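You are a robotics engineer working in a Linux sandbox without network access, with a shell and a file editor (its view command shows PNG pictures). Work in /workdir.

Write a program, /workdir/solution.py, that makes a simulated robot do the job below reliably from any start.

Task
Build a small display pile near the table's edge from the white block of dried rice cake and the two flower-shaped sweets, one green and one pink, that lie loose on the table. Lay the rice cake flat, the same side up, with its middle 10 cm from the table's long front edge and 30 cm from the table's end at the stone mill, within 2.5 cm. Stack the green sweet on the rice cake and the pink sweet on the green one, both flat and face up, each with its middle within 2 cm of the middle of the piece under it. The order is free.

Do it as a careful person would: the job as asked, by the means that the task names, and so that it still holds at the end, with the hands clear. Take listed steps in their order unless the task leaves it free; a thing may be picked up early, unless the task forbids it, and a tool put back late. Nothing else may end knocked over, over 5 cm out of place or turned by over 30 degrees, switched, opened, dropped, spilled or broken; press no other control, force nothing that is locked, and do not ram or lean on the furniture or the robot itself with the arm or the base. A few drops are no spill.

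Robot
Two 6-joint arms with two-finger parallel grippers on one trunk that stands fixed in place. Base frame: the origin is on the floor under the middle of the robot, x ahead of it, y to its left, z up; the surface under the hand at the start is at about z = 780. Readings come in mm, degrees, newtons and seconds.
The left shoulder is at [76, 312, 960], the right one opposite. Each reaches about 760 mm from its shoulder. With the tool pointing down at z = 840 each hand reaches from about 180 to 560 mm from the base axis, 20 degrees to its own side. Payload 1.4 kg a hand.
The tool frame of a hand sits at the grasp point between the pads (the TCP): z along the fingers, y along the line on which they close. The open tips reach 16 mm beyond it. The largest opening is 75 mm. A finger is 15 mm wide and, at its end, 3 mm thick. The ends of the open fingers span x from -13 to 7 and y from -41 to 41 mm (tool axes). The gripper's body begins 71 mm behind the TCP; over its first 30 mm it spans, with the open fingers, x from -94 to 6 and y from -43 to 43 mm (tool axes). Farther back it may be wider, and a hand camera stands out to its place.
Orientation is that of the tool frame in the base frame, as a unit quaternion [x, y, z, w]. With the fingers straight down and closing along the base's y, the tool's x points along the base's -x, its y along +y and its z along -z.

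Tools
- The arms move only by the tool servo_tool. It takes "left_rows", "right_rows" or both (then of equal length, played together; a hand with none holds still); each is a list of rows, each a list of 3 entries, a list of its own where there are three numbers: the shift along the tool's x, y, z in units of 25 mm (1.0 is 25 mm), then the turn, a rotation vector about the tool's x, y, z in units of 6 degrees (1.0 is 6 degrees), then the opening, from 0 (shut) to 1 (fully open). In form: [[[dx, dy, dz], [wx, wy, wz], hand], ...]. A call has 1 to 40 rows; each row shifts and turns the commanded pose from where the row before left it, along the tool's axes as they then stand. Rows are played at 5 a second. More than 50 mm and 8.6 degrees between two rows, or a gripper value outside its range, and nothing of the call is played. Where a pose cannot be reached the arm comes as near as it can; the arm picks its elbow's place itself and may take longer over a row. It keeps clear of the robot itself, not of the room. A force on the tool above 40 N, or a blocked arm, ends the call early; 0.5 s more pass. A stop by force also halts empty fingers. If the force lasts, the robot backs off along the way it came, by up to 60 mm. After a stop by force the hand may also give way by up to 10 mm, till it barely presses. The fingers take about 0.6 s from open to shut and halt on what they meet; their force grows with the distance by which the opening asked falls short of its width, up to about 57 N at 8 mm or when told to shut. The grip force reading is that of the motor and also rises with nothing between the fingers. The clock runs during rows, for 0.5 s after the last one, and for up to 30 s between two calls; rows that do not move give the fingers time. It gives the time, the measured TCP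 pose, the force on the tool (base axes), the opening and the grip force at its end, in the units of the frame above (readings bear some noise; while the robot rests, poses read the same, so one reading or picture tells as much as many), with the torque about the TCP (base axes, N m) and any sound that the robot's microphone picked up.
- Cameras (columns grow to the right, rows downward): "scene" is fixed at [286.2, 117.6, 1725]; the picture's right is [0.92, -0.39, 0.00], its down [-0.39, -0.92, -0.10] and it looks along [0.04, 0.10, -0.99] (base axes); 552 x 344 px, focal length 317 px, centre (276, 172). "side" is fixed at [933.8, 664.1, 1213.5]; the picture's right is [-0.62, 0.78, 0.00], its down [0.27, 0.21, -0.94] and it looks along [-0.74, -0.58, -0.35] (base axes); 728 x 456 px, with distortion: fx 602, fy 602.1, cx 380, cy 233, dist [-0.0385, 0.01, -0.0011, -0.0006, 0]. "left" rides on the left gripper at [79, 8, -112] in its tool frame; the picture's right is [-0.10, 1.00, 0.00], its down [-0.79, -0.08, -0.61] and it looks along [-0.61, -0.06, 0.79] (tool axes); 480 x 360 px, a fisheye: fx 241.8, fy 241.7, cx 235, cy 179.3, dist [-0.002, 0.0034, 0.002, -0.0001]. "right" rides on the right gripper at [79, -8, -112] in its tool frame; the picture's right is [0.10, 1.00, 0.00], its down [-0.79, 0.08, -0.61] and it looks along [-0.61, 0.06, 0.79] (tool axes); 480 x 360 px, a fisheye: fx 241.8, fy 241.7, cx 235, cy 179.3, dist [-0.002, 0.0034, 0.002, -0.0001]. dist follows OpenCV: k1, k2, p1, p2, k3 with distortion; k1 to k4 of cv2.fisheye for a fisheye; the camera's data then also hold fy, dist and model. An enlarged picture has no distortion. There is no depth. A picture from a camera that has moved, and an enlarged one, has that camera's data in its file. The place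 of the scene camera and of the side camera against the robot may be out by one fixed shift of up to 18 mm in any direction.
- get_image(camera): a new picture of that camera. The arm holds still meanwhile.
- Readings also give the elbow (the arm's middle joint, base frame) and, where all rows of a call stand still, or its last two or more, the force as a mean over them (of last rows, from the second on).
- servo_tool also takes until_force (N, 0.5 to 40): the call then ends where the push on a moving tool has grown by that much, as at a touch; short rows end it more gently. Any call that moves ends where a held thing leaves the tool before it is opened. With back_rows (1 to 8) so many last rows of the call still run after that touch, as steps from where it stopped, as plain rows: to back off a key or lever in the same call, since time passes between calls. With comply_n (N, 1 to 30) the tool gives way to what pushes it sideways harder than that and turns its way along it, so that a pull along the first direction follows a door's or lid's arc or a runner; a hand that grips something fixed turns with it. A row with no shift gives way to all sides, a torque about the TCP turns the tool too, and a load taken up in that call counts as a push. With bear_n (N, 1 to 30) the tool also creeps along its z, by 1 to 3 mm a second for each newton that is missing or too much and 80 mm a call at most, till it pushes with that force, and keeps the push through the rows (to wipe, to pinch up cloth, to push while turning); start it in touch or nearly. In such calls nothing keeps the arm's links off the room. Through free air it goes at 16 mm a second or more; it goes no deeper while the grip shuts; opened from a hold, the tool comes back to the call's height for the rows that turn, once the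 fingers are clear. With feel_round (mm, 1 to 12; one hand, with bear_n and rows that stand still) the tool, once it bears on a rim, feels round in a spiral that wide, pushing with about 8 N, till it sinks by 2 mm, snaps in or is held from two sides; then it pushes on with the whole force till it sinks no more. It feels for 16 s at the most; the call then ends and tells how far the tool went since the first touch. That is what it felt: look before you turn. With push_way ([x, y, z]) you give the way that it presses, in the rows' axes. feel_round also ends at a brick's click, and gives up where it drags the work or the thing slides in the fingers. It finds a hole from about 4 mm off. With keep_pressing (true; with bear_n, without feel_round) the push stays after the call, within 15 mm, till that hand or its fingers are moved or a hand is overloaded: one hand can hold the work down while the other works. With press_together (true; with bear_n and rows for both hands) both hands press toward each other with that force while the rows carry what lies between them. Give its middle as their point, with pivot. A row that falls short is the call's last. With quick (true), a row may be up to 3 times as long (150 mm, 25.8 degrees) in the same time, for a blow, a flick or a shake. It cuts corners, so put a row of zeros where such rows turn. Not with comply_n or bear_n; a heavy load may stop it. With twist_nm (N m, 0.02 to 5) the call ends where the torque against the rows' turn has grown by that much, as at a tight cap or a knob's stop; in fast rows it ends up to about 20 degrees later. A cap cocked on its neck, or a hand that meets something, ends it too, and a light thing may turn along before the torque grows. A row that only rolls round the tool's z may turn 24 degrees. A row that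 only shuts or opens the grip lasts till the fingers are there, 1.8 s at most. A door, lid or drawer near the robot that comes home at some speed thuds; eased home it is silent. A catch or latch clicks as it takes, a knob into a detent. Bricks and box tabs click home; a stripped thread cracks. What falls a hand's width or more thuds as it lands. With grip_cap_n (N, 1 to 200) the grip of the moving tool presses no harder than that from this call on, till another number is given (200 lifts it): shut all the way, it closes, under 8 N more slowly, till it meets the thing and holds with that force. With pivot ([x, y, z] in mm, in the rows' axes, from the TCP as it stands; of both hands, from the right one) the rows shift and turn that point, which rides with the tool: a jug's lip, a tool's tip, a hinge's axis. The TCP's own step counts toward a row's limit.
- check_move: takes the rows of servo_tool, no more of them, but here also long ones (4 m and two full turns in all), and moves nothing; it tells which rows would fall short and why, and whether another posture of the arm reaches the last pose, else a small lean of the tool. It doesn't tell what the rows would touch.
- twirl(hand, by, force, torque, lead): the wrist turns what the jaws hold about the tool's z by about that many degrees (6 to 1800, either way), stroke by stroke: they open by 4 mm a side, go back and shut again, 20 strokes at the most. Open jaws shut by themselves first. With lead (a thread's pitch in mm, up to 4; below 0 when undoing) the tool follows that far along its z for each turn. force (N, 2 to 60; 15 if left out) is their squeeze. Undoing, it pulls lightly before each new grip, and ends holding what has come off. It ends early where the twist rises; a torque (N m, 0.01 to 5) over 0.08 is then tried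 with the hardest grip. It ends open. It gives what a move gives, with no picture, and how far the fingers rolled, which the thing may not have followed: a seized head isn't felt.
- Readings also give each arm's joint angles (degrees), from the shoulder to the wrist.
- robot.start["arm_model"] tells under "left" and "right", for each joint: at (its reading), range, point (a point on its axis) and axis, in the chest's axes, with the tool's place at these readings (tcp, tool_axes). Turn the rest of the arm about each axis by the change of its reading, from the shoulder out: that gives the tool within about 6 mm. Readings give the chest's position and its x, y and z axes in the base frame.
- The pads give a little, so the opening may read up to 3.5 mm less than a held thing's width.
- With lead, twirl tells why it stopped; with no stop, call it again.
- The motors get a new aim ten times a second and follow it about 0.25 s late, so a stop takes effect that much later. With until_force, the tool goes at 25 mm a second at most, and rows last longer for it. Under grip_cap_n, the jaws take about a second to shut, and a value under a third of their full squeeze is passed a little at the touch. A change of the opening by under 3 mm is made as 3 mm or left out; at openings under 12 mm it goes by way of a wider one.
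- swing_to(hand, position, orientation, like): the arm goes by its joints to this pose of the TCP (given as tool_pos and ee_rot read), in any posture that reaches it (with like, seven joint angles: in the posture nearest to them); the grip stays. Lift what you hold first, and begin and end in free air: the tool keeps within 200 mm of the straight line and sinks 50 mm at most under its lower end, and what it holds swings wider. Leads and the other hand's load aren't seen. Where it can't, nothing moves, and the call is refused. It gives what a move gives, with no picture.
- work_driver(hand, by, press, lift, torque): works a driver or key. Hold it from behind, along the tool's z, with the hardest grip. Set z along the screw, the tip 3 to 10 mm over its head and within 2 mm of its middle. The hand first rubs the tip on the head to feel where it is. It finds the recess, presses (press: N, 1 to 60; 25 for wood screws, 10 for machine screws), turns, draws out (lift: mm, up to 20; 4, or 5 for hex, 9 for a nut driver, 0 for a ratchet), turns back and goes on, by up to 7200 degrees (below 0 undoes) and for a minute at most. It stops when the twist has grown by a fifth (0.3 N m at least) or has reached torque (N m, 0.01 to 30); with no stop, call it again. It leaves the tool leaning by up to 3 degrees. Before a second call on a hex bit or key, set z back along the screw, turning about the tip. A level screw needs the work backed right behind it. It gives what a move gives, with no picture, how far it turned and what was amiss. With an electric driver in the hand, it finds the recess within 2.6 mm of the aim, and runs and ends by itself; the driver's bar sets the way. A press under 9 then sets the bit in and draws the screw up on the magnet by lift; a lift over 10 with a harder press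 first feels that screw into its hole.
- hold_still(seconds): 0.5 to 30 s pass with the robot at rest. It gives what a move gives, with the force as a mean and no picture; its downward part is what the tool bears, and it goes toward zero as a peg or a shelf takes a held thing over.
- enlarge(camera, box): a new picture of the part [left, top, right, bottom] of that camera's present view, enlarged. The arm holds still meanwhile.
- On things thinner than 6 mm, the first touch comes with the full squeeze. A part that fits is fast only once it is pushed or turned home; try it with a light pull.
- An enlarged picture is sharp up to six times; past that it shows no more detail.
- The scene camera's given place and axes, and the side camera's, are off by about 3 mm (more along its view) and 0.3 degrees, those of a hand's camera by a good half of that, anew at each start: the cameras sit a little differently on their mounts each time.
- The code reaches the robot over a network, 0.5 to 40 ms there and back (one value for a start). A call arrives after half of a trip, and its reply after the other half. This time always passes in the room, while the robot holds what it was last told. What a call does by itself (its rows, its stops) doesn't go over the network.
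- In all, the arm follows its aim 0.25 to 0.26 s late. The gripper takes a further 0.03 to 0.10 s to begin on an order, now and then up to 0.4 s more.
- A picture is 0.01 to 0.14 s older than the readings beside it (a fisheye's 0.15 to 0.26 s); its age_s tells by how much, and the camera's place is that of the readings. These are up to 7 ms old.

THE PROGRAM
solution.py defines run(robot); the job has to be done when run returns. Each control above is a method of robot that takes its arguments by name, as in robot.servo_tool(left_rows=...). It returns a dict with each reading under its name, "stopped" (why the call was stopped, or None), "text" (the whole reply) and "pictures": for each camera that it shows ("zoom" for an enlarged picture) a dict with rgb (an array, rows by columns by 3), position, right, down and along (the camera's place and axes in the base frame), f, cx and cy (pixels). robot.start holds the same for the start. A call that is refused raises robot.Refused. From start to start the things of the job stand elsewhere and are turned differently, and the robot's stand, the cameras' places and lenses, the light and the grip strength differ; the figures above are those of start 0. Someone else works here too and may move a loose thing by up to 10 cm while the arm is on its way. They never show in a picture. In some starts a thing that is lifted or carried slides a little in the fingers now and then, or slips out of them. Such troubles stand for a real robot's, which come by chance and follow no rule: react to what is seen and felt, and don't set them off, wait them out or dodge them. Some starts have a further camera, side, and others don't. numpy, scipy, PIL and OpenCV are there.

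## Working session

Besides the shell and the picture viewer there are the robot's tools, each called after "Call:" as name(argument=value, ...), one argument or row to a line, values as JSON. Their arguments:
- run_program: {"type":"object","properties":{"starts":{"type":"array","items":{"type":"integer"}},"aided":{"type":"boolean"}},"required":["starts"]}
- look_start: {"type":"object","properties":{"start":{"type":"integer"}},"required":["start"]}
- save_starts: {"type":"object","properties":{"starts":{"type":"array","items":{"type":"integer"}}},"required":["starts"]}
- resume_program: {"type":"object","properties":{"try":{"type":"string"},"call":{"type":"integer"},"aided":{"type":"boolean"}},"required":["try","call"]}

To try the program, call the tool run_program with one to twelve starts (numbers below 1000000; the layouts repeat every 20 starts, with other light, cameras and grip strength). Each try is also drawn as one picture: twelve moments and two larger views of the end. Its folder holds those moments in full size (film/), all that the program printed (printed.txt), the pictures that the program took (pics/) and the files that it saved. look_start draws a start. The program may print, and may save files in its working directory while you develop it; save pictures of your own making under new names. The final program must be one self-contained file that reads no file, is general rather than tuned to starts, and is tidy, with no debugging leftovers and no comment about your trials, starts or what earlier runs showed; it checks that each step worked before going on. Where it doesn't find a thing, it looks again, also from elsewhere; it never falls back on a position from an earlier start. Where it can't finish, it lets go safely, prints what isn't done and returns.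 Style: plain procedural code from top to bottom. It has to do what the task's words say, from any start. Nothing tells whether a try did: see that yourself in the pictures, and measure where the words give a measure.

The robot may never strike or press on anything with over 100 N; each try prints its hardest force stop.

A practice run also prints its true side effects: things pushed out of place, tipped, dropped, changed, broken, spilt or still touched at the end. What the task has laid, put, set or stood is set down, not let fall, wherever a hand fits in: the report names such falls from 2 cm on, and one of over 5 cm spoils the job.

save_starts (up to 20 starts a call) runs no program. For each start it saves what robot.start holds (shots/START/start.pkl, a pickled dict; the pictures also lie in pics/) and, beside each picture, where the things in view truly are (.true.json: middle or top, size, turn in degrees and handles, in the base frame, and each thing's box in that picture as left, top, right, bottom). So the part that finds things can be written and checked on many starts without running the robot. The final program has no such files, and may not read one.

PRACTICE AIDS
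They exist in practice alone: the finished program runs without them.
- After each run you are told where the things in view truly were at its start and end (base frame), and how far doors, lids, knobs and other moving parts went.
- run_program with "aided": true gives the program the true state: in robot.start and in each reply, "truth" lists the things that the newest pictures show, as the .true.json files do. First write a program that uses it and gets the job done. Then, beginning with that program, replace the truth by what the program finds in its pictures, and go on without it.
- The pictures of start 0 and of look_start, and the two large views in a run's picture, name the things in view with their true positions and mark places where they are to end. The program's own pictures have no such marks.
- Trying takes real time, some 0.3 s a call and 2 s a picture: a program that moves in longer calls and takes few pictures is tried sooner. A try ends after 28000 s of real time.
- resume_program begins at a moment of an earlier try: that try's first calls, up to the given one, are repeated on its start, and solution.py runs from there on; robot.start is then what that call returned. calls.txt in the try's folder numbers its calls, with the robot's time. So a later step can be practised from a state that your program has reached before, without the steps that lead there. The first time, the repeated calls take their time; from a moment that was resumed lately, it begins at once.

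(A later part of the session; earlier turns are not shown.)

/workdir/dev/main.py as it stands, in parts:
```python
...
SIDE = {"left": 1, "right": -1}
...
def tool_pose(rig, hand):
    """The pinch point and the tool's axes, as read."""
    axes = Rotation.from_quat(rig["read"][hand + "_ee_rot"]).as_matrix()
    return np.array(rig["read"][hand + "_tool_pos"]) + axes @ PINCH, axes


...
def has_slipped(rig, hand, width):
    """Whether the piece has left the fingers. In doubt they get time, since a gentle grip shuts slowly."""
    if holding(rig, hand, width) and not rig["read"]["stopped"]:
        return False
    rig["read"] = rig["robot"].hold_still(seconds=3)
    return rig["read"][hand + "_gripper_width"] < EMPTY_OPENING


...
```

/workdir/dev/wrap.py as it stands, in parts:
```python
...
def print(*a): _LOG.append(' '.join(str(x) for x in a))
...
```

```bash
cd /workdir; for d in runs/04[23]_*; do echo "$d holds=$(grep -c hold_still $d/calls.txt) surveys=$(grep -c get_image $d/calls.txt) check=$(grep -c check_move $d/calls.txt) $(cat $d/printed.txt | tr '\n' ' ')"; done
```

```text
runs/042_start4000 holds=0 surveys=4 check=3 The pile is built. 
runs/042_start4001 holds=0 surveys=5 check=4 The pile is built. 
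runs/042_start4002 holds=0 surveys=4 check=3 The pile is built. 
runs/042_start4003 holds=0 surveys=4 check=3 The pile is built. 
runs/042_start4004 holds=0 surveys=5 check=4 The pile is built. 
runs/042_start4005 holds=0 surveys=11 check=6 The pile is built. 
runs/042_start4006 holds=0 surveys=10 check=6 The pile is built. 
runs/042_start4007 holds=0 surveys=9 check=4 The pile is built. 
runs/042_start4008 holds=0 surveys=5 check=4 The pile is built. 
runs/042_start4009 holds=0 surveys=4 check=3 The pile is built. 
runs/042_start4010 holds=0 surveys=9 check=4 The pile is built. 
runs/042_start4011 holds=0 surveys=9 check=4 The pile is built. 
runs/043_start4012 holds=0 surveys=5 check=4 The pile is built. 
runs/043_start4013 holds=0 surveys=5 check=4 The pile is built. 
runs/043_start4014 holds=0 surveys=6 check=5 The pile is built. 
runs/043_start4015 holds=0 surveys=8 check=3 The pile is built. 
runs/043_start4016 holds=0 surveys=9 check=4 The pile is built. 
runs/043_start4017 holds=0 surveys=8 check=3 The pile is built. 
runs/043_start4018 holds=0 surveys=10 check=5 The pile is built. 
runs/043_start4019 holds=0 surveys=4 check=3 The pile is built. 
runs/043_start4036 holds=0 surveys=4 check=3 The pile is built. 
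runs/043_start4037 holds=0 surveys=5 check=4 The pile is built. 
runs/043_start4038 holds=0 surveys=7 check=6 The pile is built. 
runs/043_start4051 holds=0 surveys=4 check=3 The pile is built. 
```

```bash
cd /workdir && cat runs/04[23]_*/calls.txt | awk '{print $4}' | sort | uniq -c; head -3 runs/042_start4005/calls.txt; ls runs/042_start4005 runs/042_start4005/pics | head -30; grep -n "check_move\|get_image" runs/042_start4005/calls.txt runs/042_start4006/calls.txt runs/043_start4038/calls.txt | cut -d: -f1,3 | tr '\n' ';' | sed 's#runs/04._start##g; s#/calls.txt##g'
```

```text
     95 check_move
   1192 enlarge
    154 get_image
   2391 servo_tool
1 2.7 s servo_tool
2 5.0 s servo_tool
3 5.1 s get_image
runs/042_start4005:
calls.txt
film
film.png
pics
printed.txt
solution.py

runs/042_start4005/pics:
000_left.json
000_left.png
000_right.json
000_right.png
000_scene.json
000_scene.png
000_side.json
000_side.png
004_scene.json
004_scene.png
005_zoom.json
005_zoom.png
006_zoom.json
006_zoom.png
007_zoom.json
007_zoom.png
008_zoom.json
008_zoom.png
009_zoom.json
009_zoom.png
012_right.json
4005:3 5.1 s get_image;4005:10 10.9 s get_image;4005:15 14.9 s get_image;4005:20 19.1 s get_image;4005:25 23.3 s get_image;4005:30 27.7 s check_move;4005:40 41.1 s get_image;4005:45 43.5 s check_move;4005:81 93.7 s get_image;4005:85 95.9 s check_move;4005:123 141.6 s get_image;4005:127 143.9 s check_move;4005:166 189.4 s get_image;4005:170 191.5 s check_move;4005:200 225.9 s get_image;4005:204 228.3 s check_move;4005:237 263.0 s get_image;4006:3 5.1 s get_image;4006:8 10.7 s get_image;4006:13 14.6 s get_image;4006:18 18.8 s get_image;4006:23 22.9 s get_image;4006:28 27.4 s check_move;4006:63 72.2 s get_image;4006:67 74.2 s check_move;4006:77 90.3 s get_image;4006:82 92.6 s check_move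;4006:83 92.6 s check_move;4006:119 142.0 s get_image;4006:123 144.4 s check_move;4006:158 187.6 s get_image;4006:162 190.1 s check_move;4006:192 224.8 s get_image;4038:3 5.1 s get_image;4038:7 7.4 s check_move;4038:43 57.1 s get_image;4038:47 59.6 s check_move;4038:86 110.2 s get_image;4038:90 112.8 s check_move;4038:123 151.8 s get_image;4038:127 154.3 s check_move;4038:133 165.2 s get_image;4038:137 167.9 s check_move;4038:147 181.4 s get_image;4038:152 184.2 s check_move;4038:184 223.2 s get_image;
```

View /workdir/runs/042_start4005/film.png

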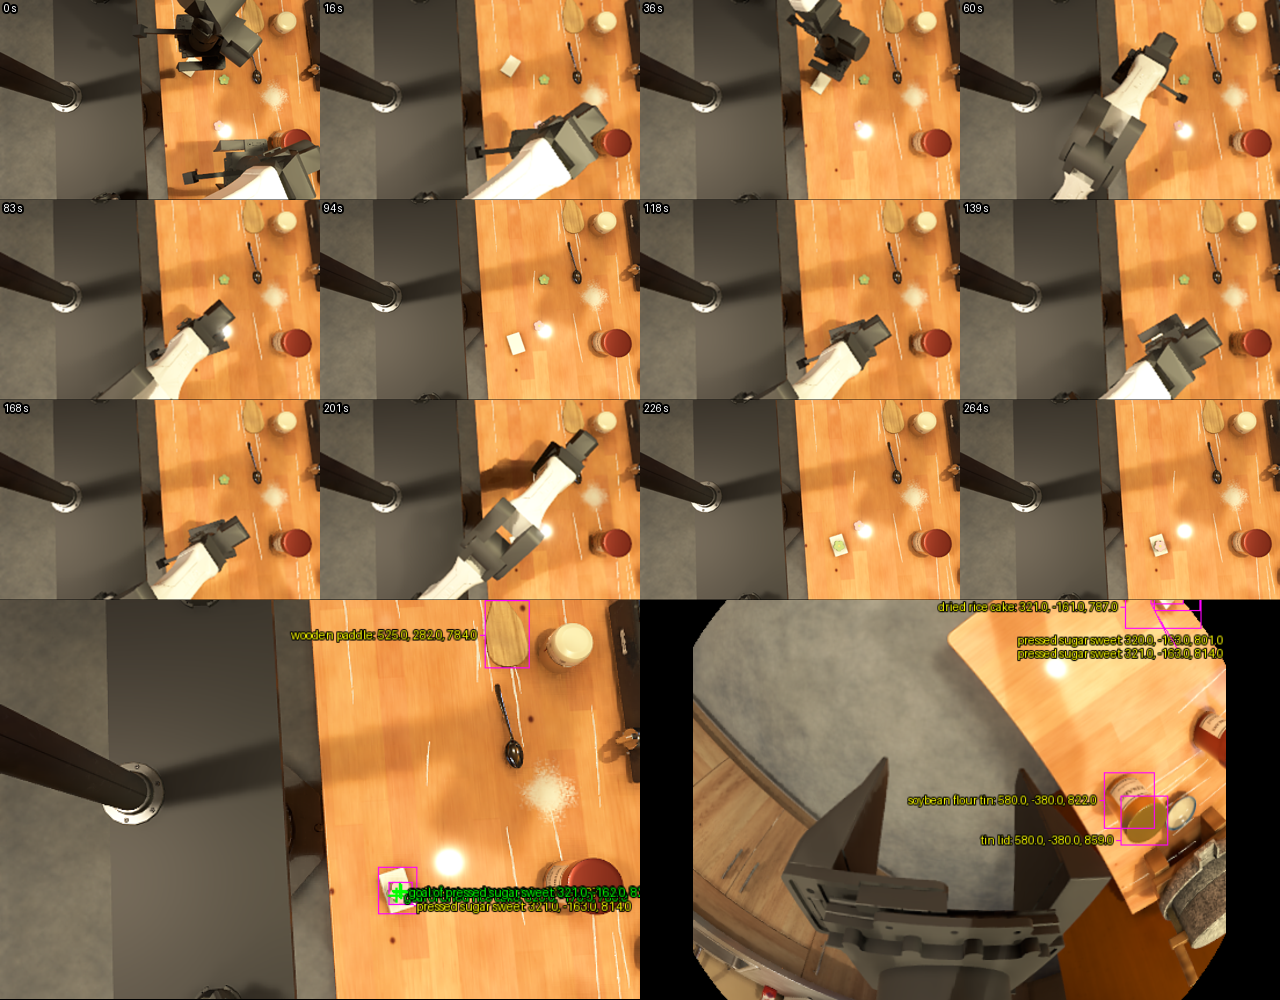

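Call:
run_program(
  starts=[4020,4028,4030,4031,4040,4048,4056,4057,4058,4060,4068,4076],
)

```text
start 4020: the program ran to its end; ended at 151 s after 130 calls; force stops 0; side effects: none; picture: runs/044_start4020/film.png
truly, at the start (base frame, mm): dried rice cake middle [491.0, 127.0, 787.0], turned 112.0 degrees; table front strip top [460.0, 380.0, 780.0], turned -90.0 degrees; pressed sugar sweet middle [529.0, -61.0, 786.0], turned 80.0 degrees; pressed sugar sweet middle [505.0, 36.0, 786.0], turned 40.0 degrees; wooden paddle middle [625.0, 382.0, 784.0], turned -86.0 degrees; kitchen scale tare button middle [682.0, 560.0, 799.0], slid to -0.0 (shut 0.0, open 2.0); tin lid middle [705.0, 460.0, 859.0], turned -98.0 degrees; matcha tin middle [705.0, 460.0, 822.0], turned -98.0 degrees; tin lid middle [680.0, -70.0, 859.0], turned -98.0 degrees
truly, at the end (base frame, mm): dried rice cake middle [428.0, -67.0, 787.0], turned 43.0 degrees; table front strip top [460.0, 380.0, 780.0], turned -90.0 degrees; pressed sugar sweet middle [425.0, -65.0, 801.0], turned 53.0 degrees; pressed sugar sweet middle [426.0, -68.0, 814.0], turned 25.0 degrees; wooden paddle middle [625.0, 382.0, 784.0], turned -86.0 degrees; tin lid middle [705.0, 460.0, 859.0], turned -98.0 degrees
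truly, parts that move: kitchen scale tare button slides from 0 (shut) to 2 (open) mm: -0 at the start, -0 to -0 on the way, -0 at the end; kitchen timer dial turns from 0 (shut) to 355 (open) degrees: 0 at the start, 0 to 0 on the way, 0 at the end; induction plate heat dial turns from 210 (shut) to 0 (open) degrees: 210 at the start, 210 to 210 on the way, 210 at the end
The pile is built.

start 4028: the program ran to its end; ended at 190 s after 167 calls; force stops 0; side effects: none; picture: runs/044_start4028/film.png
truly, at the start (base frame, mm): dried rice cake middle [293.0, 203.0, 787.0], turned -71.0 degrees; table front strip top [360.0, 380.0, 780.0], turned -90.0 degrees; pressed sugar sweet middle [427.0, 69.0, 786.0], turned 169.0 degrees; pressed sugar sweet middle [279.0, 2.0, 786.0], turned -119.0 degrees; teaspoon middle [515.0, 180.0, 787.0], turned -84.0 degrees; wooden paddle middle [525.0, 382.0, 784.0], turned -86.0 degrees; kitchen timer dial middle [610.0, 290.0, 828.0], turned to 0.0 degrees (shut 0.0, open 355.0); tin lid middle [580.0, -70.0, 859.0], turned -98.0 degrees; kitchen timer middle [610.0, 290.0, 797.0], turned -90.0 degrees; soybean tin middle [580.0, -70.0, 822.0], turned -98.0 degrees; induction plate heat dial middle [689.0, 140.0, 817.0], turned to 210.0 degrees (shut 210.0, open 0.0); tin lid middle [580.0, -280.0, 859.0], turned -98.0 degrees; tin lid middle [605.0, 460.0, 859.0], turned -98.0 degrees; soybean flour tin middle [580.0, -280.0, 822.0], turned -98.0 degrees; matcha tin middle [605.0, 460.0, 822.0], turned -98.0 degrees
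truly, at the end (base frame, mm): dried rice cake middle [316.0, -66.0, 787.0], turned -147.0 degrees; table front strip top [360.0, 380.0, 780.0], turned -90.0 degrees; pressed sugar sweet middle [315.0, -61.0, 801.0], turned 161.0 degrees; pressed sugar sweet middle [319.0, -60.0, 814.0], turned -156.0 degrees; tin lid middle [605.0, 460.0, 859.0], turned -98.0 degrees; kitchen scale tare button middle [582.0, 560.0, 799.0], slid to -0.0 (shut 0.0, open 2.0); wooden paddle middle [525.0, 382.0, 784.0], turned -86.0 degrees; matcha tin middle [605.0, 460.0, 822.0], turned -98.0 degrees; tin lid middle [580.0, -280.0, 859.0], turned -98.0 degrees; soybean flour tin middle [580.0, -280.0, 822.0], turned -98.0 degrees
truly, parts that move: kitchen timer dial turns from 0 (shut) to 355 (open) degrees: 0 at the start, 0 to 0 on the way, 0 at the end; induction plate heat dial turns from 210 (shut) to 0 (open) degrees: 210 at the start, 210 to 210 on the way, 210 at the end; kitchen scale tare button slides from 0 (shut) to 2 (open) mm: -0 at the start, -0 to -0 on the way, -0 at the end
The pile is built.

start 4030: the program ran to its end; ended at 138 s after 130 calls; force stops 0; side effects: none; picture: runs/044_start4030/film.png
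truly, at the start (base frame, mm): dried rice cake middle [260.0, 99.0, 787.0], turned -34.0 degrees; table front strip top [360.0, 330.0, 780.0], turned -90.0 degrees; pressed sugar sweet middle [375.0, -5.0, 786.0], turned 86.0 degrees; pressed sugar sweet middle [248.0, 20.0, 786.0], turned 172.0 degrees; tin lid middle [580.0, -120.0, 859.0], turned -98.0 degrees; teaspoon middle [515.0, 130.0, 787.0], turned -84.0 degrees; soybean tin middle [580.0, -120.0, 822.0], turned -98.0 degrees; tin lid middle [580.0, -330.0, 859.0], turned -98.0 degrees; soybean flour tin middle [580.0, -330.0, 822.0], turned -98.0 degrees; wooden paddle middle [525.0, 332.0, 784.0], turned -86.0 degrees; kitchen timer dial middle [610.0, 240.0, 828.0], turned to 0.0 degrees (shut 0.0, open 355.0); kitchen timer middle [610.0, 240.0, 797.0], turned -90.0 degrees; small dish middle [708.0, -230.0, 792.0], turned -90.0 degrees; tin lid middle [605.0, 410.0, 859.0], turned -98.0 degrees; matcha tin middle [605.0, 410.0, 822.0], turned -98.0 degrees
truly, at the end (base frame, mm): dried rice cake middle [312.0, -116.0, 787.0], turned -72.0 degrees; table front strip top [360.0, 330.0, 780.0], turned -90.0 degrees; pressed sugar sweet middle [314.0, -114.0, 801.0], turned 54.0 degrees; pressed sugar sweet middle [311.0, -114.0, 814.0], turned 161.0 degrees; kitchen scale tare button middle [582.0, 510.0, 799.0], slid to -0.0 (shut 0.0, open 2.0); tin lid middle [605.0, 410.0, 859.0], turned -98.0 degrees; tin lid middle [580.0, -330.0, 859.0], turned -98.0 degrees; matcha tin middle [605.0, 410.0, 822.0], turned -98.0 degrees; wooden paddle middle [525.0, 332.0, 784.0], turned -86.0 degrees; soybean flour tin middle [580.0, -330.0, 822.0], turned -98.0 degrees; kitchen scale middle [665.0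, 570.0, 789.0], turned -87.0 degrees
truly, parts that move: kitchen timer dial turns from 0 (shut) to 355 (open) degrees: 0 at the start, 0 to 0 on the way, 0 at the end; kitchen scale tare button slides from 0 (shut) to 2 (open) mm: -0 at the start, -0 to -0 on the way, -0 at the end; induction plate heat dial turns from 210 (shut) to 0 (open) degrees: 210 at the start, 210 to 210 on the way, 210 at the end
The pile is built.

start 4031: the program ran to its end; ended at 162 s after 144 calls; force stops 0; side effects: none; picture: runs/044_start4031/film.png
truly, at the start (base frame, mm): dried rice cake middle [325.0, 133.0, 787.0], turned 91.0 degrees; table front strip top [360.0, 380.0, 780.0], turned -90.0 degrees; pressed sugar sweet middle [375.0, 51.0, 786.0], turned -82.0 degrees; pressed sugar sweet middle [248.0, 38.0, 786.0], turned 133.0 degrees; teaspoon middle [515.0, 180.0, 787.0], turned -84.0 degrees; wooden paddle middle [525.0, 382.0, 784.0], turned -86.0 degrees; kitchen timer dial middle [610.0, 290.0, 828.0], turned to 0.0 degrees (shut 0.0, open 355.0); kitchen timer middle [610.0, 290.0, 797.0], turned -90.0 degrees; tin lid middle [580.0, -70.0, 859.0], turned -98.0 degrees; soybean tin middle [580.0, -70.0, 822.0], turned -98.0 degrees; induction plate heat dial middle [689.0, 140.0, 817.0], turned to 210.0 degrees (shut 210.0, open 0.0); tin lid middle [605.0, 460.0, 859.0], turned -98.0 degrees; matcha tin middle [605.0, 460.0, 822.0], turned -98.0 degrees; tin lid middle [580.0, -280.0, 859.0], turned -98.0 degrees; soybean flour tin middle [580.0, -280.0, 822.0], turned -98.0 degrees
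truly, at the end (base frame, mm): dried rice cake middle [321.0, -74.0, 787.0], turned 33.0 degrees; table front strip top [360.0, 380.0, 780.0], turned -90.0 degrees; pressed sugar sweet middle [323.0, -74.0, 801.0], turned -121.0 degrees; pressed sugar sweet middle [325.0, -72.0, 814.0], turned 129.0 degrees; tin lid middle [605.0, 460.0, 859.0], turned -98.0 degrees; kitchen scale tare button middle [582.0, 561.0, 799.0], slid to -0.0 (shut 0.0, open 2.0); wooden paddle middle [525.0, 382.0, 784.0], turned -86.0 degrees; matcha tin middle [605.0, 460.0, 822.0], turned -98.0 degrees; tin lid middle [580.0, -280.0, 859.0], turned -98.0 degrees; soybean flour tin middle [580.0, -280.0, 822.0], turned -98.0 degrees; kitchen timer dial middle [610.0, 290.0, 828.0], turned to 0.0 degrees (shut 0.0, open 355.0)
truly, parts that move: kitchen timer dial turns from 0 (shut) to 355 (open) degrees: 0 at the start, 0 to 0 on the way, 0 at the end; induction plate heat dial turns from 210 (shut) to 0 (open) degrees: 210 at the start, 210 to 210 on the way, 210 at the end; kitchen scale tare button slides from 0 (shut) to 2 (open) mm: -0 at the start, -0 to -0 on the way, -0 at the end
The pile is built.

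start 4040: the program ran to its end; ended at 138 s after 127 calls; force stops 0; side effects: none; picture: runs/044_start4040/film.png
truly, at the start (base frame, mm): dried rice cake middle [491.0, 127.0, 787.0], turned 112.0 degrees; table front strip top [460.0, 380.0, 780.0], turned -90.0 degrees; pressed sugar sweet middle [529.0, -61.0, 786.0], turned 80.0 degrees; pressed sugar sweet middle [505.0, 36.0, 786.0], turned 40.0 degrees; wooden paddle middle [625.0, 382.0, 784.0], turned -86.0 degrees
truly, at the end (base frame, mm): dried rice cake middle [426.0, -71.0, 787.0], turned 43.0 degrees; table front strip top [460.0, 380.0, 780.0], turned -90.0 degrees; pressed sugar sweet middle [424.0, -69.0, 801.0], turned 51.0 degrees; pressed sugar sweet middle [427.0, -72.0, 814.0], turned 24.0 degrees; wooden paddle middle [625.0, 382.0, 784.0], turned -86.0 degrees
truly, parts that move: kitchen timer dial turns from 0 (shut) to 355 (open) degrees: 0 at the start, 0 to 0 on the way, 0 at the end; induction plate heat dial turns from 210 (shut) to 0 (open) degrees: 210 at the start, 210 to 210 on the way, 210 at the end
The pile is built.

start 4048: the program ran to its end; ended at 228 s after 195 calls; force stops 0; side effects: none; picture: runs/044_start4048/film.png
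truly, at the start (base frame, mm): dried rice cake middle [293.0, 203.0, 787.0], turned -71.0 degrees; table front strip top [360.0, 380.0, 780.0], turned -90.0 degrees; pressed sugar sweet middle [427.0, 69.0, 786.0], turned 169.0 degrees; pressed sugar sweet middle [279.0, 2.0, 786.0], turned -119.0 degrees; teaspoon middle [515.0, 180.0, 787.0], turned -84.0 degrees; wooden paddle middle [525.0, 382.0, 784.0], turned -86.0 degrees; kitchen timer dial middle [610.0, 290.0, 828.0], turned to 0.0 degrees (shut 0.0, open 355.0); kitchen timer middle [610.0, 290.0, 797.0], turned -90.0 degrees; tin lid middle [580.0, -70.0, 859.0], turned -98.0 degrees; soybean tin middle [580.0, -70.0, 822.0], turned -98.0 degrees; tin lid middle [605.0, 460.0, 859.0], turned -98.0 degrees; induction plate heat dial middle [689.0, 140.0, 817.0], turned to 210.0 degrees (shut 210.0, open 0.0); matcha tin middle [605.0, 460.0, 822.0], turned -98.0 degrees; tin lid middle [580.0, -280.0, 859.0], turned -98.0 degrees; soybean flour tin middle [580.0, -280.0, 822.0], turned -98.0 degrees; kitchen scale tare button middle [582.0, 560.0, 799.0], slid to -0.0 (shut 0.0, open 2.0)
truly, at the end (base frame, mm): dried rice cake middle [320.0, -59.0, 787.0], turned -148.0 degrees; table front strip top [360.0, 380.0, 780.0], turned -90.0 degrees; pressed sugar sweet middle [321.0, -57.0, 801.0], turned 160.0 degrees; pressed sugar sweet middle [320.0, -58.0, 814.0], turned -159.0 degrees; tin lid middle [605.0, 460.0, 859.0], turned -98.0 degrees; kitchen scale tare button middle [582.0, 560.0, 799.0], slid to -0.0 (shut 0.0, open 2.0); wooden paddle middle [525.0, 382.0, 784.0], turned -86.0 degrees; matcha tin middle [605.0, 460.0, 822.0], turned -98.0 degrees; tin lid middle [580.0, -280.0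, 859.0], turned -98.0 degrees; soybean flour tin middle [580.0, -280.0, 822.0], turned -98.0 degrees
truly, parts that move: kitchen timer dial turns from 0 (shut) to 355 (open) degrees: 0 at the start, 0 to 0 on the way, 0 at the end; induction plate heat dial turns from 210 (shut) to 0 (open) degrees: 210 at the start, 210 to 210 on the way, 210 at the end; kitchen scale tare button slides from 0 (shut) to 2 (open) mm: -0 at the start, -0 to -0 on the way, -0 at the end
The pile is built.

start 4056: the program ran to its end; ended at 163 s after 146 calls; force stops 0; side effects: none; picture: runs/044_start4056/film.png
truly, at the start (base frame, mm): dried rice cake middle [403.0, 211.0, 787.0], turned 133.0 degrees; table front strip top [460.0, 330.0, 780.0], turned -90.0 degrees; pressed sugar sweet middle [472.0, 80.0, 786.0], turned 56.0 degrees; pressed sugar sweet middle [415.0, 99.0, 786.0], turned -119.0 degrees; tin lid middle [680.0, -120.0, 859.0], turned -98.0 degrees; teaspoon middle [615.0, 130.0, 787.0], turned -84.0 degrees; soybean tin middle [680.0, -120.0, 822.0], turned -98.0 degrees; wooden paddle middle [625.0, 332.0, 784.0], turned -86.0 degrees; tin lid middle [680.0, -330.0, 859.0], turned -98.0 degrees
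truly, at the end (base frame, mm): dried rice cake middle [427.0, -114.0, 787.0], turned 43.0 degrees; table front strip top [460.0, 330.0, 780.0], turned -90.0 degrees; pressed sugar sweet middle [431.0, -115.0, 801.0], turned 24.0 degrees; pressed sugar sweet middle [426.0, -115.0, 814.0], turned -167.0 degrees
truly, parts that move: kitchen scale tare button slides from 0 (shut) to 2 (open) mm: -0 at the start, -0 to -0 on the way, -0 at the end; kitchen timer dial turns from 0 (shut) to 355 (open) degrees: 0 at the start, 0 to 0 on the way, 0 at the end; induction plate heat dial turns from 210 (shut) to 0 (open) degrees: 210 at the start, 210 to 210 on the way, 210 at the end
The pile is built.

start 4057: the program ran to its end; ended at 140 s after 118 calls; force stops 0; side effects: none; picture: runs/044_start4057/film.png
truly, at the start (base frame, mm): dried rice cake middle [257.0, 144.0, 787.0], turned -81.0 degrees; table front strip top [360.0, 280.0, 780.0], turned -90.0 degrees; pressed sugar sweet middle [419.0, -1.0, 786.0], turned 132.0 degrees; pressed sugar sweet middle [277.0, 58.0, 786.0], turned -104.0 degrees; teaspoon middle [515.0, 80.0, 787.0], turned -84.0 degrees; tin lid middle [580.0, -170.0, 859.0], turned -98.0 degrees; wooden paddle middle [525.0, 282.0, 784.0], turned -86.0 degrees; soybean tin middle [580.0, -170.0, 822.0], turned -98.0 degrees; kitchen timer dial middle [610.0, 190.0, 828.0], turned to 0.0 degrees (shut 0.0, open 355.0); kitchen timer middle [610.0, 190.0, 797.0], turned -90.0 degrees; tin lid middle [605.0, 360.0, 859.0], turned -98.0 degrees; tin lid middle [580.0, -380.0, 859.0], turned -98.0 degrees; matcha tin middle [605.0, 360.0, 822.0], turned -98.0 degrees; induction plate heat dial middle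 [689.0, 40.0, 817.0], turned to 210.0 degrees (shut 210.0, open 0.0); soybean flour tin middle [580.0, -380.0, 822.0], turned -98.0 degrees
truly, at the end (base frame, mm): dried rice cake middle [314.0, -166.0, 787.0], turned -76.0 degrees; table front strip top [360.0, 280.0, 780.0], turned -90.0 degrees; pressed sugar sweet middle [314.0, -165.0, 801.0], turned 122.0 degrees; pressed sugar sweet middle [317.0, -165.0, 814.0], turned -167.0 degrees; tin lid middle [580.0, -380.0, 859.0], turned -98.0 degrees; kitchen scale tare button middle [582.0, 460.0, 799.0], slid to -0.0 (shut 0.0, open 2.0); soybean flour tin middle [580.0, -380.0, 822.0], turned -98.0 degrees; tin lid middle [605.0, 360.0, 859.0], turned -98.0 degrees; matcha tin middle [605.0, 360.0, 822.0], turned -98.0 degrees; wooden paddle middle [525.0, 282.0, 784.0], turned -86.0 degrees; kitchen scale middle [665.0, 520.0, 789.0], turned -87.0 degrees
truly, parts that move: kitchen timer dial turns from 0 (shut) to 355 (open) degrees: 0 at the start, 0 to 0 on the way, 0 at the end; induction plate heat dial turns from 210 (shut) to 0 (open) degrees: 210 at the start, 210 to 210 on the way, 210 at the end; kitchen scale tare button slides from 0 (shut) to 2 (open) mm: -0 at the start, -0 to -0 on the way, -0 at the end
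The pile is built.

start 4058: the program ran to its end; ended at 237 s after 210 calls; force stops 0; side effects: none; picture: runs/044_start4058/film.png
truly, at the start (base frame, mm): dried rice cake middle [386.0, 186.0, 787.0], turned -26.0 degrees; table front strip top [410.0, 330.0, 780.0], turned -90.0 degrees; pressed sugar sweet middle [426.0, 95.0, 786.0], turned 137.0 degrees; pressed sugar sweet middle [301.0, 87.0, 786.0], turned -114.0 degrees; wooden paddle middle [575.0, 332.0, 784.0], turned -86.0 degrees; teaspoon middle [565.0, 130.0, 787.0], turned -84.0 degrees; kitchen timer dial middle [660.0, 240.0, 828.0], turned to 0.0 degrees (shut 0.0, open 355.0); tin lid middle [630.0, -120.0, 859.0], turned -98.0 degrees; kitchen timer middle [660.0, 240.0, 797.0], turned -90.0 degrees; tin lid middle [655.0, 410.0, 859.0], turned -98.0 degrees; soybean tin middle [630.0, -120.0, 822.0], turned -98.0 degrees; matcha tin middle [655.0, 410.0, 822.0], turned -98.0 degrees
truly, at the end (base frame, mm): dried rice cake middle [364.0, -122.0, 787.0], turned -74.0 degrees; table front strip top [410.0, 330.0, 780.0], turned -90.0 degrees; pressed sugar sweet middle [365.0, -122.0, 801.0], turned 125.0 degrees; pressed sugar sweet middle [362.0, -121.0, 814.0], turned -130.0 degrees; tin lid middle [630.0, -330.0, 859.0], turned -98.0 degrees; wooden paddle middle [575.0, 332.0, 784.0], turned -86.0 degrees; matcha tin middle [655.0, 410.0, 822.0], turned -98.0 degrees; soybean flour tin middle [630.0, -330.0, 822.0], turned -98.0 degrees
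truly, parts that move: kitchen timer dial turns from 0 (shut) to 355 (open) degrees: 0 at the start, 0 to 0 on the way, 0 at the end; kitchen scale tare button slides from 0 (shut) to 2 (open) mm: -0 at the start, -0 to -0 on the way, -0 at the end; induction plate heat dial turns from 210 (shut) to 0 (open) degrees: 210 at the start, 210 to 210 on the way, 210 at the end
The pile is built.

start 4060: the program ran to its end; ended at 204 s after 181 calls; force stops 0; side effects: none; picture: runs/044_start4060/film.png
truly, at the start (base frame, mm): dried rice cake middle [491.0, 127.0, 787.0], turned 112.0 degrees; table front strip top [460.0, 380.0, 780.0], turned -90.0 degrees; pressed sugar sweet middle [529.0, -61.0, 786.0], turned 80.0 degrees; pressed sugar sweet middle [505.0, 36.0, 786.0], turned 40.0 degrees; teaspoon middle [615.0, 180.0, 787.0], turned -84.0 degrees; wooden paddle middle [625.0, 382.0, 784.0], turned -86.0 degrees; kitchen timer dial middle [710.0, 290.0, 828.0], turned to 0.0 degrees (shut 0.0, open 355.0); kitchen timer middle [710.0, 290.0, 797.0], turned -90.0 degrees; tin lid middle [680.0, -70.0, 859.0], turned -98.0 degrees; soybean tin middle [680.0, -70.0, 822.0], turned -98.0 degrees; tin lid middle [680.0, -280.0, 859.0], turned -98.0 degrees; tin lid middle [705.0, 460.0, 859.0], turned -98.0 degrees; soybean flour tin middle [680.0, -280.0, 822.0], turned -98.0 degrees; matcha tin middle [705.0, 460.0, 822.0], turned -98.0 degrees
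truly, at the end (base frame, mm): dried rice cake middle [425.0, -72.0, 787.0], turned 46.0 degrees; table front strip top [460.0, 380.0, 780.0], turned -90.0 degrees; pressed sugar sweet middle [427.0, -68.0, 801.0], turned 53.0 degrees; pressed sugar sweet middle [434.0, -77.0, 814.0], turned 26.0 degrees; wooden paddle middle [625.0, 382.0, 784.0], turned -86.0 degrees; tin lid middle [705.0, 460.0, 859.0], turned -98.0 degrees; kitchen scale tare button middle [682.0, 561.0, 799.0], slid to -0.0 (shut 0.0, open 2.0)
truly, parts that move: kitchen timer dial turns from 0 (shut) to 355 (open) degrees: 0 at the start, 0 to 0 on the way, 0 at the end; kitchen scale tare button slides from 0 (shut) to 2 (open) mm: -0 at the start, -0 to -0 on the way, -0 at the end; induction plate heat dial turns from 210 (shut) to 0 (open) degrees: 210 at the start, 210 to 210 on the way, 210 at the end
The pile is built.

start 4068: the program ran to its end; ended at 197 s after 173 calls; force stops 0; side effects: none; picture: runs/044_start4068/film.png
truly, at the start (base frame, mm): dried rice cake middle [293.0, 203.0, 787.0], turned -71.0 degrees; table front strip top [360.0, 380.0, 780.0], turned -90.0 degrees; pressed sugar sweet middle [427.0, 69.0, 786.0], turned 169.0 degrees; pressed sugar sweet middle [279.0, 2.0, 786.0], turned -119.0 degrees; teaspoon middle [515.0, 180.0, 787.0], turned -84.0 degrees; wooden paddle middle [525.0, 382.0, 784.0], turned -86.0 degrees; kitchen timer dial middle [610.0, 290.0, 828.0], turned to 0.0 degrees (shut 0.0, open 355.0); kitchen timer middle [610.0, 290.0, 797.0], turned -90.0 degrees; tin lid middle [580.0, -70.0, 859.0], turned -98.0 degrees; soybean tin middle [580.0, -70.0, 822.0], turned -98.0 degrees; induction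 plate heat dial middle [689.0, 140.0, 817.0], turned to 210.0 degrees (shut 210.0, open 0.0); tin lid middle [605.0, 460.0, 859.0], turned -98.0 degrees; tin lid middle [580.0, -280.0, 859.0], turned -98.0 degrees; matcha tin middle [605.0, 460.0, 822.0], turned -98.0 degrees; soybean flour tin middle [580.0, -280.0, 822.0], turned -98.0 degrees
truly, at the end (base frame, mm): dried rice cake middle [321.0, -65.0, 787.0], turned -145.0 degrees; table front strip top [360.0, 380.0, 780.0], turned -90.0 degrees; pressed sugar sweet middle [321.0, -63.0, 801.0], turned 154.0 degrees; pressed sugar sweet middle [322.0, -64.0, 814.0], turned -158.0 degrees; tin lid middle [605.0, 460.0, 859.0], turned -98.0 degrees; kitchen scale tare button middle [582.0, 560.0, 799.0], slid to -0.0 (shut 0.0, open 2.0); wooden paddle middle [525.0, 382.0, 784.0], turned -86.0 degrees; matcha tin middle [605.0, 460.0, 822.0], turned -98.0 degrees; tin lid middle [580.0, -280.0, 859.0], turned -98.0 degrees; soybean flour tin middle [580.0, -280.0, 822.0], turned -98.0 degrees
truly, parts that move: kitchen timer dial turns from 0 (shut) to 355 (open) degrees: 0 at the start, 0 to 0 on the way, 0 at the end; induction plate heat dial turns from 210 (shut) to 0 (open) degrees: 210 at the start, 210 to 210 on the way, 210 at the end; kitchen scale tare button slides from 0 (shut) to 2 (open) mm: -0 at the start, -0 to -0 on the way, -0 at the end
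The pile is built.

start 4076: the program ran to its end; ended at 198 s after 177 calls; force stops 0; side effects: none; picture: runs/044_start4076/film.png
truly, at the start (base frame, mm): dried rice cake middle [403.0, 211.0, 787.0], turned 133.0 degrees; table front strip top [460.0, 330.0, 780.0], turned -90.0 degrees; pressed sugar sweet middle [472.0, 80.0, 786.0], turned 56.0 degrees; pressed sugar sweet middle [415.0, 99.0, 786.0], turned -119.0 degrees; tin lid middle [680.0, -120.0, 859.0], turned -98.0 degrees; soybean tin middle [680.0, -120.0, 822.0], turned -98.0 degrees; teaspoon middle [615.0, 130.0, 787.0], turned -84.0 degrees; wooden paddle middle [625.0, 332.0, 784.0], turned -86.0 degrees; tin lid middle [680.0, -330.0, 859.0], turned -98.0 degrees; soybean flour tin middle [680.0, -330.0, 822.0], turned -98.0 degrees
truly, at the end (base frame, mm): dried rice cake middle [423.0, -103.0, 787.0], turned 41.0 degrees; table front strip top [460.0, 330.0, 780.0], turned -90.0 degrees; pressed sugar sweet middle [424.0, -102.0, 801.0], turned 23.0 degrees; pressed sugar sweet middle [424.0, -103.0, 814.0], turned -164.0 degrees
truly, parts that move: kitchen scale tare button slides from 0 (shut) to 2 (open) mm: -0 at the start, -0 to -0 on the way, -0 at the end; kitchen timer dial turns from 0 (shut) to 355 (open) degrees: 0 at the start, 0 to 0 on the way, 0 at the end; induction plate heat dial turns from 210 (shut) to 0 (open) degrees: 210 at the start, 210 to 210 on the way, 210 at the end
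The pile is built.
```

```bash
cd /workdir; for d in runs/044_*; do echo "$d holds=$(grep -c hold_still $d/calls.txt) surveys=$(grep -c get_image $d/calls.txt) check=$(grep -c check_move $d/calls.txt) $(cat $d/printed.txt | tr '\n' ' ')"; done
```

```text
runs/044_start4020 holds=0 surveys=4 check=3 The pile is built. 
runs/044_start4028 holds=0 surveys=5 check=4 The pile is built. 
runs/044_start4030 holds=0 surveys=4 check=6 The pile is built. 
runs/044_start4031 holds=0 surveys=8 check=5 The pile is built. 
runs/044_start4040 holds=0 surveys=4 check=3 The pile is built. 
runs/044_start4048 holds=0 surveys=10 check=5 The pile is built. 
runs/044_start4056 holds=0 surveys=8 check=3 The pile is built. 
runs/044_start4057 holds=0 surveys=4 check=3 The pile is built. 
runs/044_start4058 holds=0 surveys=10 check=5 The pile is built. 
runs/044_start4060 holds=0 surveys=5 check=4 The pile is built. 
runs/044_start4068 holds=0 surveys=9 check=4 The pile is built. 
runs/044_start4076 holds=0 surveys=9 check=4 The pile is built. 
```

```bash
cd /workdir && cat > dev/steps.py <<'E'
import sys, glob
for d in sorted(sum((glob.glob(f'runs/{p}_*') for p in sys.argv[1:]), [])):
    L=[l.split() for l in open(d+'/calls.txt') if l[0].isdigit()]
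    names=[l[3] for l in L]; t=[float(l[1]) for l in L]
    out=[]; i=0
    while i<len(L):
        if names[i]=='check_move' and names[i+1]!='check_move':
            j=i+1
            while j<len(L) and names[j]!='get_image': j+=1
            s=''.join({'servo_tool':'s','enlarge':'e'}.get(n,'H') for n in names[i+1:j])
            out.append(f'{j-i-1}' if j-i-1>27 else f'[{i+2}:{s}]'); i=j
        i+=1
    print(d[5:], *out)
E
python dev/steps.py 042 043 044
```

```text
042_start4000 34 29 37
042_start4001 [8:ssesessss] 39 39 29
042_start4002 29 35 32
042_start4003 42 39 31
042_start4004 [8:ssesesss] 42 33 28
042_start4005 [31:ssesessss] 35 37 38 29 32
042_start4006 34 [68:ssesessss] 35 34 29
042_start4007 31 39 31 38
042_start4008 34 42 30 28
042_start4009 34 30 32
042_start4010 40 38 29 30
042_start4011 33 42 32 33
043_start4012 37 48 33 30
043_start4013 42 42 37 31
043_start4014 [8:ssesessss] 38 32 31 35
043_start4015 34 37 30
043_start4016 33 28 36 28
043_start4017 39 39 35
043_start4018 [29:ssesessss] 35 39 31 30
043_start4019 32 29 29
043_start4036 33 35 37
043_start4037 41 [54:ssesesssss] 36 33
043_start4038 35 38 32 [128:ssess] [138:ssesessss] 31
043_start4051 31 32 32
044_start4020 36 34 40
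044_start4028 34 42 32 28
044_start4030 39 29 33
044_start4031 32 39 30
044_start4040 33 34 40
044_start4048 [29:ssesessss] 36 40 32 [167:ssesesesessssesesesssssess]
044_start4056 31 37 37
044_start4057 36 31 31
044_start4058 [29:ssesessss] 36 36 38 33
044_start4060 40 35 37 44
044_start4068 35 29 33 30
044_start4076 35 [69:ssesesesessssesssssssssss] 30 35
```

View /workdir/runs/044_start4060/film.png

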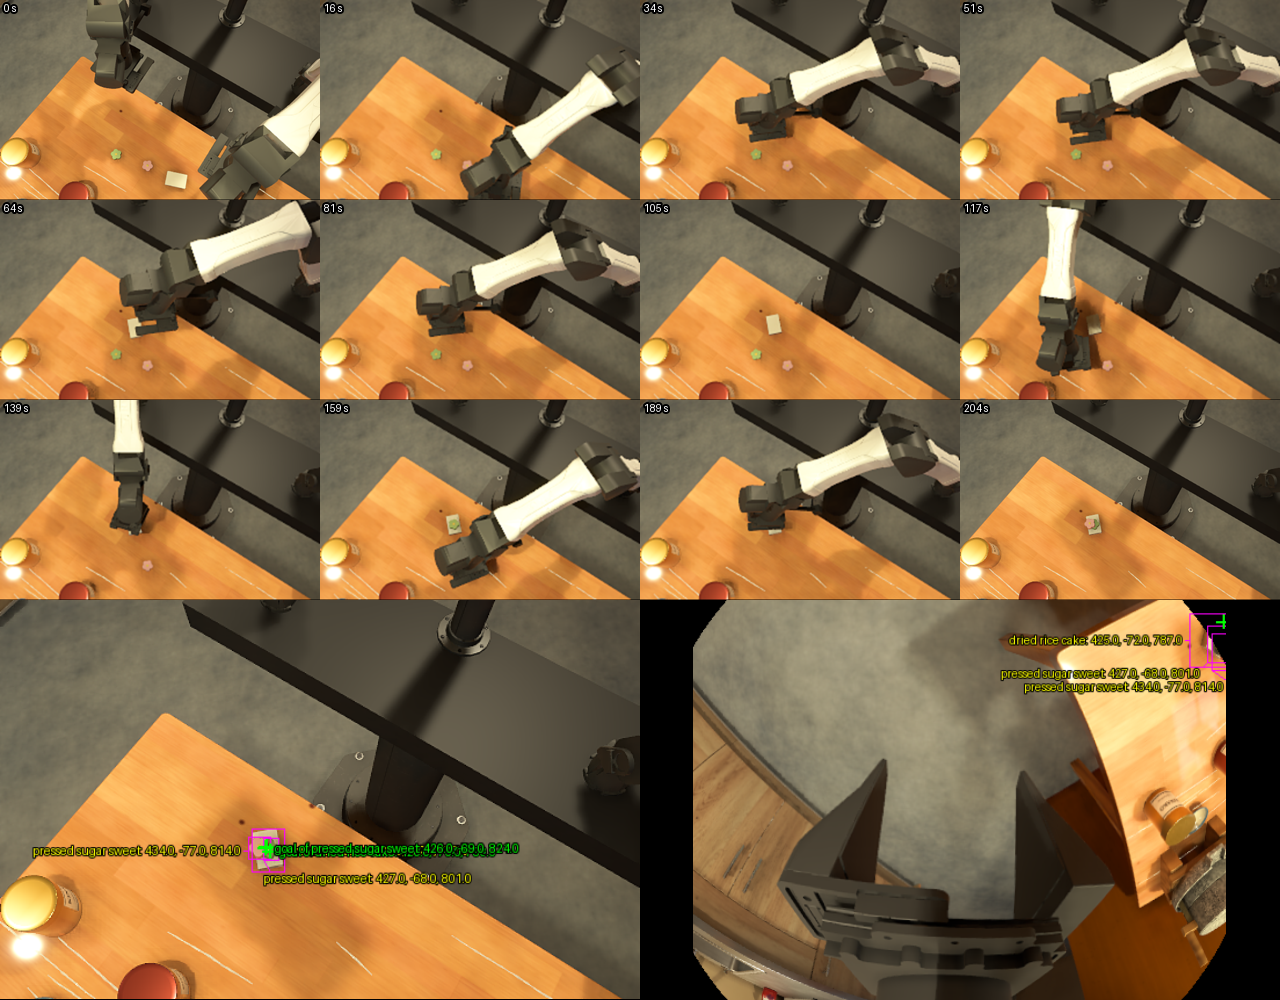

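```bash
cd /workdir && cat dev/main.py > solution.py && cat >> solution.py <<'E'


def run(robot):
    rig = {"robot": robot, "read": robot.start, "opening": {"left": 0, "right": 0}}
    for hand in SIDE:
        print(hand, "before", rig["read"].get(hand + "_gripper_width"), rig["read"].get("stopped"))
    hand = min(SIDE, key=lambda h: rig["read"].get(h + "_gripper_width", 99))
    print("slipped", has_slipped(rig, hand, 31 if hand == "right" else 60))
    print({k: v for k, v in rig["read"].items() if k not in ("text", "pictures")})
    print(tool_pose(rig, "left")[0], tool_pose(rig, "right")[0])
E
sed -n 38,41p runs/038_start3036/calls.txt
```

```text
38 42.0 s servo_tool
39 44.4 s servo_tool
40 46.0 s servo_tool
41 48.5 s servo_tool
```

Call:
resume_program(
  try="runs/038_start3036",
  call=39,
)

```text
start 3036: the program ran to its end; ended at 48 s after 1 calls; force stops 0; side effects: dried rice cake was let fall 3 cm into its place; picture: runs/045_start3036/film.png
truly, at the start (base frame, mm): dried rice cake middle [403.0, 211.0, 787.0], turned 133.0 degrees; table front strip top [460.0, 330.0, 780.0], turned -90.0 degrees; pressed sugar sweet middle [472.0, 80.0, 786.0], turned 56.0 degrees; pressed sugar sweet middle [415.0, 99.0, 786.0], turned -119.0 degrees; teaspoon middle [615.0, 130.0, 787.0], turned -84.0 degrees; wooden paddle middle [625.0, 332.0, 784.0], turned -86.0 degrees; kitchen timer dial middle [710.0, 240.0, 828.0], turned to 0.0 degrees (shut 0.0, open 355.0); kitchen timer middle [710.0, 240.0, 797.0], turned -90.0 degrees; tin lid middle [680.0, -120.0, 859.0], turned -98.0 degrees; tin lid middle [705.0, 410.0, 859.0], turned -98.0 degrees
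truly, at the end (base frame, mm): dried rice cake middle [397.0, 211.0, 787.0], turned 132.0 degrees; table front strip top [460.0, 330.0, 780.0], turned -90.0 degrees; pressed sugar sweet middle [472.0, 80.0, 786.0], turned 56.0 degrees; pressed sugar sweet middle [415.0, 99.0, 786.0], turned -119.0 degrees; teaspoon middle [615.0, 130.0, 787.0], turned -84.0 degrees; wooden paddle middle [625.0, 332.0, 784.0], turned -86.0 degrees; kitchen timer dial middle [710.0, 240.0, 828.0], turned to 0.0 degrees (shut 0.0, open 355.0); kitchen timer middle [710.0, 240.0, 797.0], turned -90.0 degrees; induction plate heat dial middle [789.0, 90.0, 817.0], turned to 210.0 degrees (shut 210.0, open 0.0); soybean tin middle [680.0, -120.0, 822.0], turned -98.0 degrees; tin lid middle [680.0, -120.0, 859.0], turned -98.0 degrees
truly, parts that move: kitchen timer dial turns from 0 (shut) to 355 (open) degrees: 0 at the start, 0 to 0 on the way, 0 at the end; induction plate heat dial turns from 210 (shut) to 0 (open) degrees: 210 at the start, 210 to 210 on the way, 210 at the end
left before 28.4 stopped in row 3 (left hand): the held thing left the tool; the commanded pose is now the measured one
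right before 74.9 stopped in row 3 (left hand): the held thing left the tool; the commanded pose is now the measured one
slipped True
{'stopped': None, 'time': 47.9, 'left_tool_pos': [395.6, 202.3, 834.2], 'left_ee_rot': [-0.355, 0.893, 0.078, 0.267], 'left_wrist_force': [-0.1, -1.6, 0.8], 'left_mean force': [0.38, -0.47, 0.09], 'left_moment': [-0.01, 0.04, 0.03], 'left_gripper_width': 0.0, 'left_grip_force': 0.1, 'left_joint angles': [23.4, 15.6, 0.0, 123.3, 24.4, 118.0, 62.6], 'left_elbow': [143.9, 264.0, 1213.9], 'right_tool_pos': [276.6, -519.0, 1002.4], 'right_ee_rot': [0.384, 0.923, -0.007, -0.002], 'right_wrist_force': [0.7, 1.0, 0.0], 'right_mean force': [0.16, 0.03, 0.19], 'right_moment': [-0.01, 0.02, -0.01], 'right_gripper_width': 74.9, 'right_grip_force': 0.1, 'right_joint angles': [-44.9, 18.0, 0.0, 78.6, 83.4, 90.8, 0.3], 'right_elbow': [132.1, -371.9, 1210.9], 'chest position': [-0.0, 0.1, 959.8], 'chest axes': [[1.0, 0.0, 0.0], [0.0, 1.0, 0.0], [0.0, 0.0, 1.0]]}
[400.53523136 206.21053478 825.16666124] [ 276.85265299 -519.47996174  991.40200913]
```

```bash
cd /workdir && cp dev/main.py solution.py && cmp solution.py runs/044_start4020/solution.py && echo "same as the version tried" && grep -n "open(\|truth\|pickle\|start [0-9]" solution.py; grep -n "print(" solution.py; python -m pyflakes solution.py 2>/dev/null
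```

```text
same as the version tried
1015:    print(f"The pile isn't finished: {trouble}." if trouble else "The pile is built.")
1018:            print("Not set in its place:", WORDS[name])
```

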